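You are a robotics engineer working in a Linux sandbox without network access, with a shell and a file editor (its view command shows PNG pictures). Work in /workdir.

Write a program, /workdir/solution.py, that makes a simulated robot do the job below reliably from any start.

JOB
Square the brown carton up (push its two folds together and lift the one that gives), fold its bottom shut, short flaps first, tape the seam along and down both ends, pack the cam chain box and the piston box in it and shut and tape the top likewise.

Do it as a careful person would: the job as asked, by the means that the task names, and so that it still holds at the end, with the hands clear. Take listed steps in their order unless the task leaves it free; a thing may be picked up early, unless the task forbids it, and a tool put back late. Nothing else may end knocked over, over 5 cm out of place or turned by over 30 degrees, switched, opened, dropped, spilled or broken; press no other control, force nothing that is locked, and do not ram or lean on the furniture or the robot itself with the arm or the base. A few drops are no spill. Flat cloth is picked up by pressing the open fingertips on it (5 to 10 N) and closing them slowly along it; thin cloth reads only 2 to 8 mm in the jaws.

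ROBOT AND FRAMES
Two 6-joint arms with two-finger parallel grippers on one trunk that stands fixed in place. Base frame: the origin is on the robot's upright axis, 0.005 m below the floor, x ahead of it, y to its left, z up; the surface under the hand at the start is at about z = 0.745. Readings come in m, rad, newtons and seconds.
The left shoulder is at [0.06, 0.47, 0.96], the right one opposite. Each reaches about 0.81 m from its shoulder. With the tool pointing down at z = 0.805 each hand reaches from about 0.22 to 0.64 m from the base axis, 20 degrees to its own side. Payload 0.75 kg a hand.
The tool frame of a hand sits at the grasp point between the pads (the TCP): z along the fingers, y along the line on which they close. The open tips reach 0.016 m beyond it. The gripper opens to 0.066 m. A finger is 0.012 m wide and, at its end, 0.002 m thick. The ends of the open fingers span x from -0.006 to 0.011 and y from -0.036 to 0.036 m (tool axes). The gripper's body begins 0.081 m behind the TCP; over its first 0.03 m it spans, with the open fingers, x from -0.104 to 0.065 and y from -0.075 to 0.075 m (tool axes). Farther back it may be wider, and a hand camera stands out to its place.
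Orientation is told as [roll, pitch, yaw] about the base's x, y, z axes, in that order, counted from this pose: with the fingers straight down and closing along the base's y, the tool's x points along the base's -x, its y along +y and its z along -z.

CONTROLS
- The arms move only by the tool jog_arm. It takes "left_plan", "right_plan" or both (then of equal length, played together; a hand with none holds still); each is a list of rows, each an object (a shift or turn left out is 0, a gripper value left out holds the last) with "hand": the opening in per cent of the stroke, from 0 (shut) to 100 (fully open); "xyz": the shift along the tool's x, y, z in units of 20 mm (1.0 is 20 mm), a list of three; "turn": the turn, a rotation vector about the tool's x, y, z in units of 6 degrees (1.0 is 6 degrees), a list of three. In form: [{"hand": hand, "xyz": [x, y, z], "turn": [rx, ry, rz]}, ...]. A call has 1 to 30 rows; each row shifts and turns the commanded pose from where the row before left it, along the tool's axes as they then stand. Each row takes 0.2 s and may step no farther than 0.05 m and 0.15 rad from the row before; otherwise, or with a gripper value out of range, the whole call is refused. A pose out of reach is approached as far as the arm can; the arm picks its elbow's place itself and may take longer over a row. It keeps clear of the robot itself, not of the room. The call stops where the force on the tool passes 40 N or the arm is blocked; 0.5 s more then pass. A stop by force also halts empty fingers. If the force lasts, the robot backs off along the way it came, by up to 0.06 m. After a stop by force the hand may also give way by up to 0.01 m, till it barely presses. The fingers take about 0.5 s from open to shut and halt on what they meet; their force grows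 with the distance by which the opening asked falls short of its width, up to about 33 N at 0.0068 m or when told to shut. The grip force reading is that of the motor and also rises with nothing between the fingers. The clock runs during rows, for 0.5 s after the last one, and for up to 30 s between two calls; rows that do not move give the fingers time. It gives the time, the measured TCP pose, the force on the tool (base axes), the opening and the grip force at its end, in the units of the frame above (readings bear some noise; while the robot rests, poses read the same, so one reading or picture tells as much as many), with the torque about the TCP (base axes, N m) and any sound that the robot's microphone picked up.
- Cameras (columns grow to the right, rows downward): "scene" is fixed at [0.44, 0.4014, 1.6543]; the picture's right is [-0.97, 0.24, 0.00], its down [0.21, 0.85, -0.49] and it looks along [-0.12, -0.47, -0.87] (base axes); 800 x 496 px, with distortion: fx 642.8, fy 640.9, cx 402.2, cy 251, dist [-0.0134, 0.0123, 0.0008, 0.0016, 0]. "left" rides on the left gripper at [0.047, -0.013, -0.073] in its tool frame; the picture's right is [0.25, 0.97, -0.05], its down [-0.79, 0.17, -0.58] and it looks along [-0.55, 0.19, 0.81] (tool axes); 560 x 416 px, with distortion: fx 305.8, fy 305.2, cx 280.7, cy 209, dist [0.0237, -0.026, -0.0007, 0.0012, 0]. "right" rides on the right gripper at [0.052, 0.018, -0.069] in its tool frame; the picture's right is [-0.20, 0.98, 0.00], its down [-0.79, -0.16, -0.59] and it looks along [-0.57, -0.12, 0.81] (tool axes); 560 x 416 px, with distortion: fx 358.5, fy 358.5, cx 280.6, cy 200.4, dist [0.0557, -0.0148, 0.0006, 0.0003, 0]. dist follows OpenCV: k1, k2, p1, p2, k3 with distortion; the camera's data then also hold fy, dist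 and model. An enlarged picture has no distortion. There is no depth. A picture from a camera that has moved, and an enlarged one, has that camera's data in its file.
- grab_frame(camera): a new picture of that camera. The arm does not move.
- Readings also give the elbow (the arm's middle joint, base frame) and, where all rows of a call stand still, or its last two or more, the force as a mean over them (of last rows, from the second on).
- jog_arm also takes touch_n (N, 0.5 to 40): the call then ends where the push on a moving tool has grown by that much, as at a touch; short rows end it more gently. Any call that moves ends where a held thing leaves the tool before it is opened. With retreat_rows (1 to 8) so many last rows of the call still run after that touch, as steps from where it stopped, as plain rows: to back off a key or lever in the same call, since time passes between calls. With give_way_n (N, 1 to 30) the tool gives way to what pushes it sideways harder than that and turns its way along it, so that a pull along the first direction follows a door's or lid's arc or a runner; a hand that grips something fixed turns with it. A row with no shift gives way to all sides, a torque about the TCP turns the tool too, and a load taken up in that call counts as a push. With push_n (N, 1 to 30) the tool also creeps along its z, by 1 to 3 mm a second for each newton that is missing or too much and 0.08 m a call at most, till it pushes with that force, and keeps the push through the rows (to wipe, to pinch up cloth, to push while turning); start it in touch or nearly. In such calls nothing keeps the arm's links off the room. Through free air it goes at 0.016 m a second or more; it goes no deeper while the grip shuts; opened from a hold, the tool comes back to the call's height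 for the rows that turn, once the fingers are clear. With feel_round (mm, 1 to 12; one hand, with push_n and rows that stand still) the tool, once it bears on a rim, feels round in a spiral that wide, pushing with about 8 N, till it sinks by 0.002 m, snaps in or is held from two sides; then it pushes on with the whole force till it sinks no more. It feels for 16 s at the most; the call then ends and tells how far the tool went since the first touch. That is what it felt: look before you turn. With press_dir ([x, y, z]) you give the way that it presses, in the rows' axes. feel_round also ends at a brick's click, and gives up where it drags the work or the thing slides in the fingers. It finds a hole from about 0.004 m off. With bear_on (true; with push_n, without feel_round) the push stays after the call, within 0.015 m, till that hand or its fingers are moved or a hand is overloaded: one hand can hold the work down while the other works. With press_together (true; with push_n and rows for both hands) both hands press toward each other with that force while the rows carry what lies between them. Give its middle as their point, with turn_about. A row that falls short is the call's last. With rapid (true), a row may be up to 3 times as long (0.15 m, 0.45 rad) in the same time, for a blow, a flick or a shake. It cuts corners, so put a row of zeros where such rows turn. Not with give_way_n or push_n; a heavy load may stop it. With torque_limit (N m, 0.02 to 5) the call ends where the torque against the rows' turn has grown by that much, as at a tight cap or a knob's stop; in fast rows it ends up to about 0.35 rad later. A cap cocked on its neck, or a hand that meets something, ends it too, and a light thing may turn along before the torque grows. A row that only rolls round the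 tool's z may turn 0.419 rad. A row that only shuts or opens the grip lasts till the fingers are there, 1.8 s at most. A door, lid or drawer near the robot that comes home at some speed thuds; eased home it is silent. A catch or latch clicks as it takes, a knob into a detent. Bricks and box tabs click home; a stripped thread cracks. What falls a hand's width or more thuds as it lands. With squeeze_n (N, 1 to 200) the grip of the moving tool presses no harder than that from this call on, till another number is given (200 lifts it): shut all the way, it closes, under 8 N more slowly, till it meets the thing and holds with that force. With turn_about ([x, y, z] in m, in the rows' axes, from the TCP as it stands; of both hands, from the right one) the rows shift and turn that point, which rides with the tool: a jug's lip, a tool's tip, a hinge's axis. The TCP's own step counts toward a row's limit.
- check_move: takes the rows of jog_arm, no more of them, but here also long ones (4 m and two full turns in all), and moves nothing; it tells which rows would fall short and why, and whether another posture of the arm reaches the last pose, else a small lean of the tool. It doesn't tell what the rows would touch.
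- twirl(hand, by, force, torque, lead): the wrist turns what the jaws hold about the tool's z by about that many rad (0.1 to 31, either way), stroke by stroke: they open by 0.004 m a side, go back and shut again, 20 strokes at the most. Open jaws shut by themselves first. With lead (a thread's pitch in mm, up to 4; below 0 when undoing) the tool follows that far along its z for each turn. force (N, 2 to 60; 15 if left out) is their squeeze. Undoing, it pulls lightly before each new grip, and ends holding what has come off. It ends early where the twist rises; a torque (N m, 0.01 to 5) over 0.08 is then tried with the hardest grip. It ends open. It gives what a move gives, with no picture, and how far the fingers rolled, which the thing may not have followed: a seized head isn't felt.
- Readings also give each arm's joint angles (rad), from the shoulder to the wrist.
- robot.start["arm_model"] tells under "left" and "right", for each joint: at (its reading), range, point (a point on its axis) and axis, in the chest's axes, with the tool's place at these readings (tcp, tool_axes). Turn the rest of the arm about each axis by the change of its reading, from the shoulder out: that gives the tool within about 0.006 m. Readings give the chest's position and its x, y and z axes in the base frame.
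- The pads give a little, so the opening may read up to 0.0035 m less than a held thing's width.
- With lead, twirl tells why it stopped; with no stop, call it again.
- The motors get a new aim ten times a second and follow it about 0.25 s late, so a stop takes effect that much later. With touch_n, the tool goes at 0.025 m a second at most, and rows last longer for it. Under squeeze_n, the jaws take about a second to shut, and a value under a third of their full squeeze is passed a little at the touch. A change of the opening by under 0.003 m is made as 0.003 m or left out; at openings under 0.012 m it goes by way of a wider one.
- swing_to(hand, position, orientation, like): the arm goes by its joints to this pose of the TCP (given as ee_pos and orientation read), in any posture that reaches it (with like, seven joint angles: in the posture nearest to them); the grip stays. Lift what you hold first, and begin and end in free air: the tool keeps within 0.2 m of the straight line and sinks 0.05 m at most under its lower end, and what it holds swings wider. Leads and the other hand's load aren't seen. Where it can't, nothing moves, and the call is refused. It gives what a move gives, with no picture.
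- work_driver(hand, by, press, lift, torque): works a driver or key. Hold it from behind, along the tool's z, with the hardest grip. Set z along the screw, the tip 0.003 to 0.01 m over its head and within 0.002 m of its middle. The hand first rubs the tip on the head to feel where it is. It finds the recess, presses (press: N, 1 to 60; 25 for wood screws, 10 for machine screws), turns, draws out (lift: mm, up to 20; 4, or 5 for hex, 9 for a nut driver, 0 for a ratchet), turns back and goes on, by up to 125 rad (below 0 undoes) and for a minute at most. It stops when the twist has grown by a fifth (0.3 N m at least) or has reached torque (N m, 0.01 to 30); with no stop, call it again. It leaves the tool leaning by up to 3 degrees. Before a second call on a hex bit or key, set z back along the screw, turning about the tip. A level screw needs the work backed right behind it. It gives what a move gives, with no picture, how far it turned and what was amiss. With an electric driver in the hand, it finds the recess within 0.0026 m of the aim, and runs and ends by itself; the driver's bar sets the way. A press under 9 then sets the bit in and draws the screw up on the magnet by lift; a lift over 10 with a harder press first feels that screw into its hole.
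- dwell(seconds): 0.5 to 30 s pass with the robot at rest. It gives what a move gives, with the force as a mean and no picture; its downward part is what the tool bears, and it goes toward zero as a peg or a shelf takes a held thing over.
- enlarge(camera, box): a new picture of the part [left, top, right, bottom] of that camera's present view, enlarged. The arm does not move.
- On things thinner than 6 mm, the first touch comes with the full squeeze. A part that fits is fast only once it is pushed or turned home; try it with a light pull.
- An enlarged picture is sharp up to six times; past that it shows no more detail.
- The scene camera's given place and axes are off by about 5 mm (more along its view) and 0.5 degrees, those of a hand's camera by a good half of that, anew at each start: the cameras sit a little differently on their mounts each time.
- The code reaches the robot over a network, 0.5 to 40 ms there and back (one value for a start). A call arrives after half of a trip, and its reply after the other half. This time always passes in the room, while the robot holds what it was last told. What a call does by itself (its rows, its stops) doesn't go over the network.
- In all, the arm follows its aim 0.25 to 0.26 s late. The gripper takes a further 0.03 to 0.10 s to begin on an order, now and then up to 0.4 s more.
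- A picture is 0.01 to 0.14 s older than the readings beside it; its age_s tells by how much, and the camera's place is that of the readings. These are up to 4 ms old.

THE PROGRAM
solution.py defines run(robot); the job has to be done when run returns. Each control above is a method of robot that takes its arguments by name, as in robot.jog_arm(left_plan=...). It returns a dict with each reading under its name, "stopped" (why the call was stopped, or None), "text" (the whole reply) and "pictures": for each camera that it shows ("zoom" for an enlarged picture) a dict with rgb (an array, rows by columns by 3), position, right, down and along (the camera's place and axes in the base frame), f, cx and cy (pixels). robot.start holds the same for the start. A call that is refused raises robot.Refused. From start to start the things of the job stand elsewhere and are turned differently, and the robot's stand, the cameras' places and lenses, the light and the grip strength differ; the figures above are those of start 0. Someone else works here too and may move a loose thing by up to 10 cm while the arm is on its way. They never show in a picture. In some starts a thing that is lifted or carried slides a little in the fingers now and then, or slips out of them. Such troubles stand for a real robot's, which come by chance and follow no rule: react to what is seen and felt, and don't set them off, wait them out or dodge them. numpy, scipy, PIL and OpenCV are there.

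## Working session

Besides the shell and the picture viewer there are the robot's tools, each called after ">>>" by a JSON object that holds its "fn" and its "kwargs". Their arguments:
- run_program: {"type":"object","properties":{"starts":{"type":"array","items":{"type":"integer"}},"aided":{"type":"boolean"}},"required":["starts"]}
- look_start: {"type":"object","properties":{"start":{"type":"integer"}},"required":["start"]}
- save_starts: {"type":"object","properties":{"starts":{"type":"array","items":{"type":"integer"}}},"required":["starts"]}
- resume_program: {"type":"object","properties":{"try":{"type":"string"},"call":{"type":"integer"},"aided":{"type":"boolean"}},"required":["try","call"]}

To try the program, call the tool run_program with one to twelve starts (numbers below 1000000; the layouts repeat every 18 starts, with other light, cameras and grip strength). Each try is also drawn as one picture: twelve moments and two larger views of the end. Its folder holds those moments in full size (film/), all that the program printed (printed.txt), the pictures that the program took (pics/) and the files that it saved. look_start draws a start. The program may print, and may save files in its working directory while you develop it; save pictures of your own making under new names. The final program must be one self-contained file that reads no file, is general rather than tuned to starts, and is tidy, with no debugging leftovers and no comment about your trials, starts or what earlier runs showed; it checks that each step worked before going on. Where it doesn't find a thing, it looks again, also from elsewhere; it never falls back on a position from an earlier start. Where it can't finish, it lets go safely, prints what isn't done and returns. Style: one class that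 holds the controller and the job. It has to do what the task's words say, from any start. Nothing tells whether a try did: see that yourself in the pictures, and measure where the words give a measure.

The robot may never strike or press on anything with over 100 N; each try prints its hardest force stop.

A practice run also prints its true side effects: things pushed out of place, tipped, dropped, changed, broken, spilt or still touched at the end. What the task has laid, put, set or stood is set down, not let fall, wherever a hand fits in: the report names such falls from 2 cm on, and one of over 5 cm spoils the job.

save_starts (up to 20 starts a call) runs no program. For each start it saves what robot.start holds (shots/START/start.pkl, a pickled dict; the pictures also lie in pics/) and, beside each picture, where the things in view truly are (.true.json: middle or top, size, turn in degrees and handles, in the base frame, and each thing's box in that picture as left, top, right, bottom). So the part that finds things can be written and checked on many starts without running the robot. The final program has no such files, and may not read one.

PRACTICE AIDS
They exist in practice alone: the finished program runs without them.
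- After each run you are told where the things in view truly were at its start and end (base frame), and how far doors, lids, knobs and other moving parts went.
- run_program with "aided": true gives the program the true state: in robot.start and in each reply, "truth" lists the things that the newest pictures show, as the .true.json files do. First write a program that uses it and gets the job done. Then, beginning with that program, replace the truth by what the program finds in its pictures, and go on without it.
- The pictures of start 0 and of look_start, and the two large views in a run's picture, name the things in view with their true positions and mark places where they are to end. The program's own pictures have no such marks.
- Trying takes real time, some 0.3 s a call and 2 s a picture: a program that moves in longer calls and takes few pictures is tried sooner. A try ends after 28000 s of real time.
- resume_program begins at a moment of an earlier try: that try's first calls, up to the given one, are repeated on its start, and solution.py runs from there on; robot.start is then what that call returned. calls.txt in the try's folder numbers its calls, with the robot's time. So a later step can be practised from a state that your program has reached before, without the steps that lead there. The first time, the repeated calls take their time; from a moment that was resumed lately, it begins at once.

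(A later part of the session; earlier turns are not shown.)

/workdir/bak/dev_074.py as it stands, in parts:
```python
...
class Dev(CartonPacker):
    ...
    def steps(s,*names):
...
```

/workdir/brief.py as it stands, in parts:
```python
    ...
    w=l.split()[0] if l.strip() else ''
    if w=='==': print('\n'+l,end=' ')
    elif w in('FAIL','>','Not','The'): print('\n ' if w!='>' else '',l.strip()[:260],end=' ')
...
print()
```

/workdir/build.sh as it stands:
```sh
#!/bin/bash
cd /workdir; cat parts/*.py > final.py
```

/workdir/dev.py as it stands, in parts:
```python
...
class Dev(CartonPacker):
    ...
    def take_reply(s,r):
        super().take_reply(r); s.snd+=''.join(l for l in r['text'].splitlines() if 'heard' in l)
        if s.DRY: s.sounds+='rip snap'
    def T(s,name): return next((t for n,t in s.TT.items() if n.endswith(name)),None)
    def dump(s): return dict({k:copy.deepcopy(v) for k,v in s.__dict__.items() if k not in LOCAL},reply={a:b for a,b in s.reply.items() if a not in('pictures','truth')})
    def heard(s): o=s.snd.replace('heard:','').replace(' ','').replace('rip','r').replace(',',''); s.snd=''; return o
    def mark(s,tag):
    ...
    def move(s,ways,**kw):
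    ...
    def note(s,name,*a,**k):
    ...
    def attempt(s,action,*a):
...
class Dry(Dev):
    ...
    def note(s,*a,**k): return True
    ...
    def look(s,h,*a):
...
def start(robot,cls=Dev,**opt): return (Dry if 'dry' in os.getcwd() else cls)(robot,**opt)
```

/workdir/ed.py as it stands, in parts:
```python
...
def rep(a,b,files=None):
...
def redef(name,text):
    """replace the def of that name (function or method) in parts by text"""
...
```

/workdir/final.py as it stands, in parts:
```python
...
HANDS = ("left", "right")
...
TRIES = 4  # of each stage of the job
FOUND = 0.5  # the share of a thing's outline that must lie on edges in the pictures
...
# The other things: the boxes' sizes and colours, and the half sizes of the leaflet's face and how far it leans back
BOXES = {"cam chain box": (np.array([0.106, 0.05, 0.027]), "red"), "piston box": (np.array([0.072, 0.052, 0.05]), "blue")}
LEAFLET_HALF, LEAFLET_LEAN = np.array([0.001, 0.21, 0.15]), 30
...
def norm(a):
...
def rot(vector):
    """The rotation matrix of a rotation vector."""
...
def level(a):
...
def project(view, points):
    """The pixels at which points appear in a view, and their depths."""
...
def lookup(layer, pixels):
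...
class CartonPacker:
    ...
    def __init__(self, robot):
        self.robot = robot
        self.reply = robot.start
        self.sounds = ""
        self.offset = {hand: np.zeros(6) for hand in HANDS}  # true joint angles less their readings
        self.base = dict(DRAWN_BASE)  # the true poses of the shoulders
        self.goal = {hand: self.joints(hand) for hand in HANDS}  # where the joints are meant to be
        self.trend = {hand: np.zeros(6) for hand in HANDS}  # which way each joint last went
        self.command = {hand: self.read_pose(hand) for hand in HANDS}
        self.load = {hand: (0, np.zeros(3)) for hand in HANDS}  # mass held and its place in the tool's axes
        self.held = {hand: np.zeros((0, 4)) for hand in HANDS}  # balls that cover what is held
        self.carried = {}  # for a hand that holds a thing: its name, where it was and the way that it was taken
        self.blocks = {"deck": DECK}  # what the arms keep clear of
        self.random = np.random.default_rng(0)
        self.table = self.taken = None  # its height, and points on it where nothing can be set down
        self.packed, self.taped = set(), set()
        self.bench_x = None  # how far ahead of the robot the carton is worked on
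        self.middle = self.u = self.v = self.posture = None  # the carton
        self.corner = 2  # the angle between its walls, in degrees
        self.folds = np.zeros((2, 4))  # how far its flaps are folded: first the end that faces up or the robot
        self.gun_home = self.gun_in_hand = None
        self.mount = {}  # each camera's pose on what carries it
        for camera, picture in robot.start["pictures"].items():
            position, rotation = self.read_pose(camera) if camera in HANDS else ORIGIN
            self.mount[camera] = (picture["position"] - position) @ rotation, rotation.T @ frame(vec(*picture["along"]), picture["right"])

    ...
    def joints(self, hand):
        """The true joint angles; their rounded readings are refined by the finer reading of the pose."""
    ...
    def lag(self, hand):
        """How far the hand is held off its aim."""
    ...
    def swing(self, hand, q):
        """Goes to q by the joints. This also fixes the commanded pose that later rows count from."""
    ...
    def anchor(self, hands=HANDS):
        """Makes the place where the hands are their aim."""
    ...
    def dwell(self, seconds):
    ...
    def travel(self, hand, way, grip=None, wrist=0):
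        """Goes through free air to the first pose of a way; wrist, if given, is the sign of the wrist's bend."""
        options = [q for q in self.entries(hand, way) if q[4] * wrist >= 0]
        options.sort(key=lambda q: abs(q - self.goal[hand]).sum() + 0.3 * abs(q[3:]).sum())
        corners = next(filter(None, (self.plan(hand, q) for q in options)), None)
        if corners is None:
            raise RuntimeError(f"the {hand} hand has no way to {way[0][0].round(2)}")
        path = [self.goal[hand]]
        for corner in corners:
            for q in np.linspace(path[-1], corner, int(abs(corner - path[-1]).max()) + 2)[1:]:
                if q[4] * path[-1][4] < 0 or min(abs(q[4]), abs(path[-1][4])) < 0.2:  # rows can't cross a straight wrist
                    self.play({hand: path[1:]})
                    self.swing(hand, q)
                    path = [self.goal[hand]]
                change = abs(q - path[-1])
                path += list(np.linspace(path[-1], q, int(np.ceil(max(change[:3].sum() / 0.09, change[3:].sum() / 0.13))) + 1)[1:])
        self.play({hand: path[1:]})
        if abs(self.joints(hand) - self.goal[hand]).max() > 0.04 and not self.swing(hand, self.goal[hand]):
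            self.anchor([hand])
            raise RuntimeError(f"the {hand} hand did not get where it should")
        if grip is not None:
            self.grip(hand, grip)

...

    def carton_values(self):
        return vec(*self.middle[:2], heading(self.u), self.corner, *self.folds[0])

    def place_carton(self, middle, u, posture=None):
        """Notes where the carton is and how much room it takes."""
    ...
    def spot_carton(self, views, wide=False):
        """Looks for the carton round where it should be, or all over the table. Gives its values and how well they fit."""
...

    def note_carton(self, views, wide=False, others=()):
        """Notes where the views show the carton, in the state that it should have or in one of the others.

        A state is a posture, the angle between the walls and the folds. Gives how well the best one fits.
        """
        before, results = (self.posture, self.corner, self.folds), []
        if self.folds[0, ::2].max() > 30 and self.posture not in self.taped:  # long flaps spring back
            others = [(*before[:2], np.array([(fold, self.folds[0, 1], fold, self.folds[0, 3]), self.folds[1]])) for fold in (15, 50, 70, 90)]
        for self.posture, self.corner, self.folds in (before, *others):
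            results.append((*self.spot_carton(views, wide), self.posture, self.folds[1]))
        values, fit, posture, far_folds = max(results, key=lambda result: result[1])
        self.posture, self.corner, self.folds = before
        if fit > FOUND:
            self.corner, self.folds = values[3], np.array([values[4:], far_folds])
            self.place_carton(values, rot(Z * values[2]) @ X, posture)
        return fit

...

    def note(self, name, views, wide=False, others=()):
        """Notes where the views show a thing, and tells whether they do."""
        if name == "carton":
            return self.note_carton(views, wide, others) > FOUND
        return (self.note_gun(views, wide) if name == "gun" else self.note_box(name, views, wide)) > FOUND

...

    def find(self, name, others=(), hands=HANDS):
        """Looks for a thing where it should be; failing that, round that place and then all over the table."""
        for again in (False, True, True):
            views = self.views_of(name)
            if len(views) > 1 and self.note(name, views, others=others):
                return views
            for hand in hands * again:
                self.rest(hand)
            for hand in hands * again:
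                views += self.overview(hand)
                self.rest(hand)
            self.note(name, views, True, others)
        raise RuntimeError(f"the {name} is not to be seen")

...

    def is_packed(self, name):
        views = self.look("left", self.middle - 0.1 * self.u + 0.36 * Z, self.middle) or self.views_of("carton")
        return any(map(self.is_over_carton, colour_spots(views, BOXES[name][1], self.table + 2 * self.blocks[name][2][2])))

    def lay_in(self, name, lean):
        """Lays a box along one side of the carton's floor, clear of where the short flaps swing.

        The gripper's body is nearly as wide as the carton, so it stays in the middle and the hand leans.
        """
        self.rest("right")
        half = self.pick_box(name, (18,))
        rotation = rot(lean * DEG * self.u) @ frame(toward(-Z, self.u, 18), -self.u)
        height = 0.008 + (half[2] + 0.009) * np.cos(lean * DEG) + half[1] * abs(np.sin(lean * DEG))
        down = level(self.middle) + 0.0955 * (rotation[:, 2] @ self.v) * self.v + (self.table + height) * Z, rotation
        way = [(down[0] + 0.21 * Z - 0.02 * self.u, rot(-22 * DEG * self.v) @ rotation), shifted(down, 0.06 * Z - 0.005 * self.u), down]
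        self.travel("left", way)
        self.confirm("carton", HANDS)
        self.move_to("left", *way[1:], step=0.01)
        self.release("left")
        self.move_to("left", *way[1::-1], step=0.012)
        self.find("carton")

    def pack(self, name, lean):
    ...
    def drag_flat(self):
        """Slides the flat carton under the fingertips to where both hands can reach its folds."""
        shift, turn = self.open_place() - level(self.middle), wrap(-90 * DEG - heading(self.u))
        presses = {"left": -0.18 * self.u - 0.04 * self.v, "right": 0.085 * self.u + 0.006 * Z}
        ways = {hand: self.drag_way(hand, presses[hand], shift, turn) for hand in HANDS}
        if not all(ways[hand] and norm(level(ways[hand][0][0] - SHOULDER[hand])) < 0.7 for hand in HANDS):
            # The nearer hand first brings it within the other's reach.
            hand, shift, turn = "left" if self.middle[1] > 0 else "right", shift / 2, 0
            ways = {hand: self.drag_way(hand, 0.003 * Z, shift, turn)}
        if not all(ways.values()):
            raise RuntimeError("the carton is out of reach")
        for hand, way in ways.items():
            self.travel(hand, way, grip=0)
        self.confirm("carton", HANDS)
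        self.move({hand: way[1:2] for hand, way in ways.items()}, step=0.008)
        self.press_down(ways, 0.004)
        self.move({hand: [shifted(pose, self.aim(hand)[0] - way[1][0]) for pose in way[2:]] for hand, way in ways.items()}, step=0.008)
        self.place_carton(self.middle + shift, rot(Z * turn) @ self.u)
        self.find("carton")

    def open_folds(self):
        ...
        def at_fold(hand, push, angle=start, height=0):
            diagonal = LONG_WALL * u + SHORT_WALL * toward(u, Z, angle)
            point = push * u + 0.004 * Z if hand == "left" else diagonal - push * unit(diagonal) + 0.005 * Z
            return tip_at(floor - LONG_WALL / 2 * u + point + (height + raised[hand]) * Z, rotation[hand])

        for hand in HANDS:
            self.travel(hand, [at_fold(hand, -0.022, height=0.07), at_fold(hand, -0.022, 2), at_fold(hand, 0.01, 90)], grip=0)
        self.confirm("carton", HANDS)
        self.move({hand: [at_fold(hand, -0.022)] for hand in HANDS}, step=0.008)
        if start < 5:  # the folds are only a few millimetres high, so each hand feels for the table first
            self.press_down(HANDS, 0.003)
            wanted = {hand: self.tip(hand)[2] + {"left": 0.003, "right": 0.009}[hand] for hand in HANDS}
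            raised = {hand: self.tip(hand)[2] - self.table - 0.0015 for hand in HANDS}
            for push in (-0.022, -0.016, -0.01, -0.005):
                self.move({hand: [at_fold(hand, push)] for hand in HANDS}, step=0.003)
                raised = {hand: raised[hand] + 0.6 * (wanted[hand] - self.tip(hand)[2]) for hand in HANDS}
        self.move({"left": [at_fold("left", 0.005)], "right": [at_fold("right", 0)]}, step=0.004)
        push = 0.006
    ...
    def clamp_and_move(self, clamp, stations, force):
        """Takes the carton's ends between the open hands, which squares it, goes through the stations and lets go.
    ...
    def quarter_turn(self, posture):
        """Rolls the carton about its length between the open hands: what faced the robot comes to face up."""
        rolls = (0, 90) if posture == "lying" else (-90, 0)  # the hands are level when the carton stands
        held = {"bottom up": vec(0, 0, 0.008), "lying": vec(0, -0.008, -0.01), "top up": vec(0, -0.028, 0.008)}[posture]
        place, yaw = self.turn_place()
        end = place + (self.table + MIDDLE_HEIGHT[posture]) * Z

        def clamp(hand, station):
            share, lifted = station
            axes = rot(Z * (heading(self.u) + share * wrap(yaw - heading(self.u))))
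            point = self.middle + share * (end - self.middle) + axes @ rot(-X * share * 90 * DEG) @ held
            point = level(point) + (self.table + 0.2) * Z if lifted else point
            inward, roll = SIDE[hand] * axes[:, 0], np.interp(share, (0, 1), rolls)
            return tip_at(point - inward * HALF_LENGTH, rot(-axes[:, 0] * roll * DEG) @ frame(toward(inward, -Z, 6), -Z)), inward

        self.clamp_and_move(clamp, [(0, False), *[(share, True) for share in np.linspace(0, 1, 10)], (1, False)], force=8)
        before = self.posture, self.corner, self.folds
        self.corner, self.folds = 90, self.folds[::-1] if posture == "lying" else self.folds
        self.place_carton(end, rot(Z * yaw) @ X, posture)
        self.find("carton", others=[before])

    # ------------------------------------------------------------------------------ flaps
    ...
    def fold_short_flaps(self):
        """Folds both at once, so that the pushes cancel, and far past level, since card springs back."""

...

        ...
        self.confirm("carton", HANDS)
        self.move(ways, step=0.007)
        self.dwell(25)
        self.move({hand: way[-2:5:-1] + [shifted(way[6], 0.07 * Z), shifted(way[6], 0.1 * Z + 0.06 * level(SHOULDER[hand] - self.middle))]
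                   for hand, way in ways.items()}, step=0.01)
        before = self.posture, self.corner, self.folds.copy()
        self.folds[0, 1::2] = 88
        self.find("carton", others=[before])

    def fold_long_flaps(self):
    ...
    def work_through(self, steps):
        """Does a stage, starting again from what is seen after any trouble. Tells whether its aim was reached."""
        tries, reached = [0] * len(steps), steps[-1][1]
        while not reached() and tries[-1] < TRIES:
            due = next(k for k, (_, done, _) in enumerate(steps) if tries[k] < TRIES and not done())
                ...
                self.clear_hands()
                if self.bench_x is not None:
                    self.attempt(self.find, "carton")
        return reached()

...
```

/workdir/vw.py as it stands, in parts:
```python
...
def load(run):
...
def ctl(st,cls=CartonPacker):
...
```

View /workdir/view/a.png

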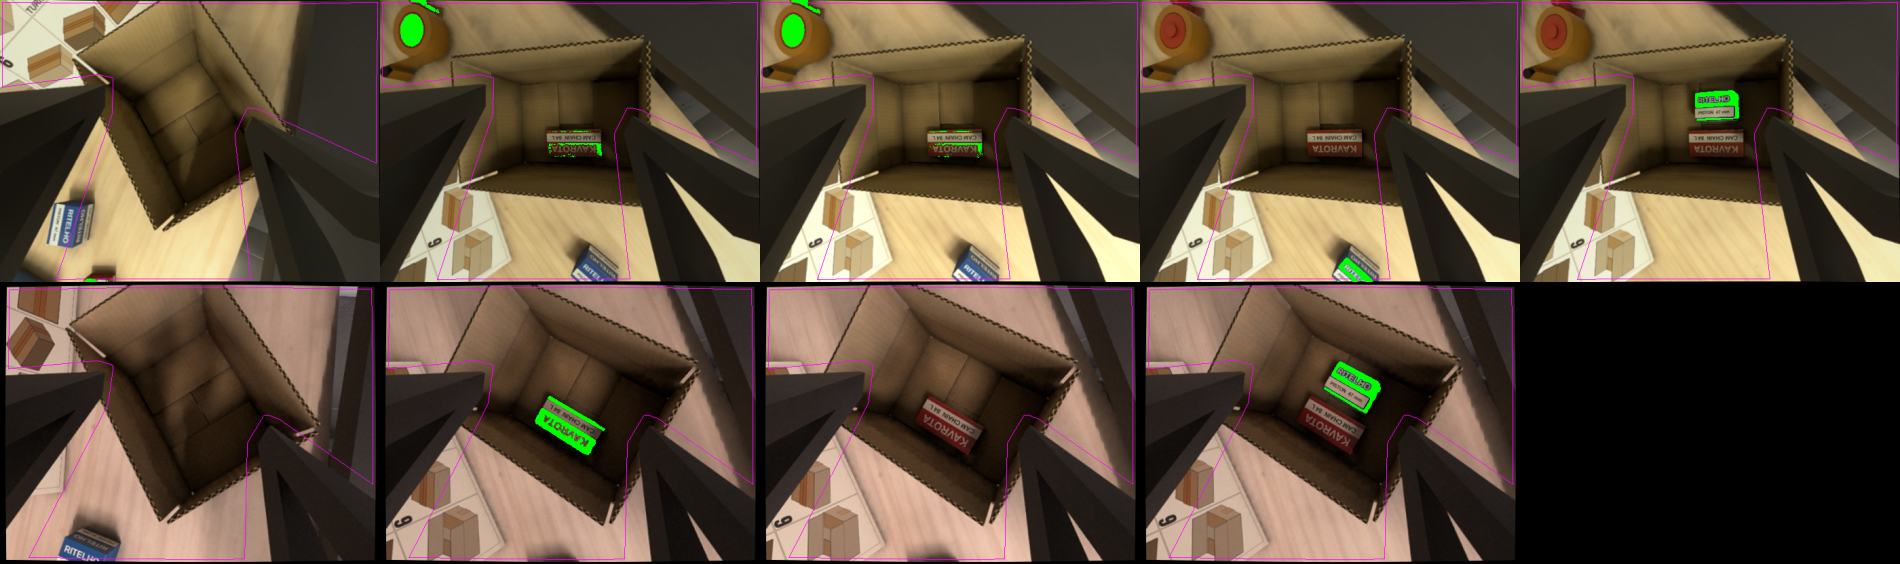

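```bash
cd /workdir && cat > t_packed.py <<'E'
from vw import *
for run in sys.argv[1:]:
  o=''
  for v in load(run):
    if 'is_packed' in v.stack:
        c=ctl(v.st); n='piston box' if c.packed else 'cam chain box'
        P=np.array([level(c.middle)+a*c.u+b*c.v+(c.table+.035)*Z for a in np.linspace(-.11,.11,45) for b in np.linspace(-.075,.075,31)]); px=project(v,P)[0]; px=px[lookup(v.clear,px)>0]
        r,g,b=np.log(lookup(cv2.blur(v.rgb,(3,3)),px)+6.).T; f=b-r if n[0]=='p' else r-2*g+b
        o+=f' {n[0]}{np.percentile(f,98)-np.median(f):.2f}/{len(px)/len(P):.1f}'
  print(run,o.replace('/1.0',''))
E
python3 t_packed.py 077_start{0,1,4,6,7} 076_start3 075_start14
```

```text
077_start0  c0.08 c0.63/0.9 c0.62/0.9 p0.49/0.9 p1.57/0.9
077_start1  c0.06/0.9 c0.62/0.8 p0.37/0.8 p1.50/0.8
077_start4  c0.05 c0.06 c1.09 p0.31 p1.47
077_start6  c0.10 c1.18 p0.38 p1.57
077_start7  c0.06 c1.08 p0.45 p1.59
076_start3  c0.06 c0.59 p0.38 p1.32
075_start14  c1.01/0.8 p1.60/0.8
```

```bash
cd /workdir && python3 - <<'E'
from ed import *
redef('is_packed','''
    def is_packed(self, name):
        """Whether a patch of the box's colour stands out from the carton's floor."""
        floor = np.array([level(self.middle) + along * self.u + across * self.v + (self.table + 0.035) * Z
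                          for along in np.linspace(-0.11, 0.11, 45) for across in np.linspace(-0.075, 0.075, 31)])
        for aside in (0, 0.04, -0.04):
            for view in self.look("left", self.middle - 0.1 * self.u + aside * self.v + 0.36 * Z, self.middle):
                pixels = project(view, floor)[0]
                clear = lookup(view.clear, pixels) > 0
                if clear.mean() > 0.6:
                    red, green, blue = np.log(lookup(cv2.blur(view.rgb, (3, 3)), pixels[clear]) + 6.0).T
                    hue, contrast = (blue - red, 0.85) if BOXES[name][1] == "blue" else (red - 2 * green + blue, 0.3)
                    return np.percentile(hue, 98) - np.median(hue) > contrast
        raise RuntimeError("the carton's floor is not to be seen")
''')
redef('note_carton','''
    def note_carton(self, views, wide=False):
        """Notes where the views show the carton, and in which of its possible states. Gives how well that fits."""
        expected, others, results = self.carton_state(), self.doubts, []
        if self.folds[0, ::2].max() > 30 and self.posture not in self.taped:  # long flaps spring back
            others = [(*expected[:2], np.array([(fold, self.folds[0, 1], fold, self.folds[0, 3]), self.folds[1]])) for fold in (15, 50, 70, 90)]
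        for self.posture, self.corner, self.folds in (expected, *others):
            results.append((*self.spot_carton(views, wide), self.posture, self.folds[1]))
        values, fit, posture, far_folds = max(results, key=lambda result: result[1])
        self.posture, self.corner, self.folds = expected
        if fit > FOUND:
            self.corner, self.folds, self.doubts = values[3], np.array([values[4:], far_folds]), []
            self.place_carton(values, rot(Z * values[2]) @ X, posture)
        return fit
''')
rep('''    def carton_values(self):''','''    def carton_state(self):
        return self.posture, self.corner, self.folds.copy()

    def carton_values(self):''')
rep('def note(self, name, views, wide=False, others=()):','def note(self, name, views, wide=False):')
rep('self.note_carton(views, wide, others)','self.note_carton(views, wide)')
rep('def find(self, name, others=(), hands=HANDS):','def find(self, name, hands=HANDS):')
rep('self.note(name, views, others=others)','self.note(name, views)')
rep('self.note(name, views, True, others)','self.note(name, views, wide=True)')
rep('''        self.gun_home = self.gun_in_hand = None
''','''        self.doubts = []  # other states (posture, corner, folds) that a step may have left it in
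        self.gun_home = self.gun_in_hand = None
''')
rep('''        self.move({hand: [at_fold(hand, -0.022)] for hand in HANDS}, step=0.008)
''','''        self.doubts = [("lying", corner, self.folds) for corner in (2, 25, 55, 90, 120)]
        self.move({hand: [at_fold(hand, -0.022)] for hand in HANDS}, step=0.008)
''')
rep('''        self.clamp_and_move(clamp, [(0, False), *[(share, True) for share in np.linspace(0, 1, 10)], (1, False)], force=8)
        before = self.posture, self.corner, self.folds
        self.corner, self.folds = 90, self.folds[::-1] if posture == "lying" else self.folds
        self.place_carton(end, rot(Z * yaw) @ X, posture)
        self.find("carton", others=[before])
''','''        turned = posture, 90, self.folds[::-1] if posture == "lying" else self.folds
        self.doubts = [self.carton_state(), turned]
        self.clamp_and_move(clamp, [(0, False), *[(share, True) for share in np.linspace(0, 1, 10)], (1, False)], force=8)
        self.posture, self.corner, self.folds = self.doubts.pop()
        self.place_carton(end, rot(Z * yaw) @ X)
        self.find("carton")
''')
rep('''        self.move(ways, step=0.007)
        self.dwell(25)
        self.move({hand: way[-2:5:-1]''','''        self.doubts = [self.carton_state(), (self.posture, self.corner, np.array([(0, 45, 0, 45), self.folds[1]]))]
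        self.folds[0, 1::2] = 88
        self.move(ways, step=0.007)
        self.dwell(25)
        self.move({hand: way[-2:5:-1]''')
rep('''        before = self.posture, self.corner, self.folds.copy()
        self.folds[0, 1::2] = 88
        self.find("carton", others=[before])
''','''        self.find("carton")
''')
rep('''        presses = {"left": -0.18 * self.u - 0.04 * self.v, "right": 0.085 * self.u + 0.006 * Z}
''','''        presses = {"left": -0.18 * self.u - 0.04 * self.v, "right": 0.085 * self.u + 0.006 * Z}
        for press in presses.values():  # the hands keep off the deck
            press += np.clip(0.32 - self.middle[0] - press[0], 0, 0.12 - press @ self.v) * self.v
''')
rep('''        if abs(self.joints(hand) - self.goal[hand]).max() > 0.04 and not self.swing(hand, self.goal[hand]):
            self.anchor([hand])
''','''        if norm(self.lag(hand)) > 0.006 or abs(self.joints(hand) - self.goal[hand]).max() > 0.04:
            self.swing(hand, self.goal[hand])
        if abs(self.joints(hand) - self.goal[hand]).max() > 0.06:
            self.anchor([hand])
''')
# runner: an aim counts only once it has been seen
rep('''        tries, reached = [0] * len(steps), steps[-1][1]
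        while not reached() and tries[-1] < TRIES:''','''        tries, reached = [0] * len(steps), steps[-1][1]
        while not reached() and tries[-1] < TRIES:''')
rep('''                if self.bench_x is not None:
                    self.attempt(self.find, "carton")
        return reached()''','''                if self.bench_x is not None and not any(self.attempt(self.find, "carton") for _ in range(2)):
                    return False
        return reached()''')
rep('''        if s.DRY: s.sounds+='rip snap'
''','''        if s.DRY: s.sounds+='rip snap'
        for h,why,m,a in re.findall(r'(left|right) hand out of reach.*?\\(row \\d+: (.*?); short by ([\\d.]+) m and ([\\d.]+)',r['text']):
            f=[f for f in traceback.extract_stack() if 'final' in f.filename and f.name[:4] not in('move','play','take','trav','<lam')][-1]; s.line+=f' SHORT:{h[0]}:{f.name}{f.lineno}:{why.split()[-1]}:{float(m)*1e3:.0f}:{float(a):.2f}'
''')
E
sed -i "s/^    if w=='==': print/    S=re.findall(r'SHORT:(\\\\S+)',l)\n    if S: print('SHORT',*S[:4],end=' ')\n    if w=='==': print/" brief.py
cat > solution.py <<'E'
import sys; sys.path.insert(0,'/workdir')
from dev import *
def run(robot): start(robot,giveup=6).run()
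E
cp solution.py launcher.py; python3 dry.py st0 st2 077_start6
```

```text
st0 ok up2  r.deck:-1 l.deck:-1;packC  l.Fm:4;tape_seam  r.leaflet:5
st2 ok packC  l.Fm:-3;packP  l.Fm:6
077_start6 ok tape_seam  l.Fm:6;packC  l.Fm:-6;packP  l.Fm:4;short2  r.Ft:4
```

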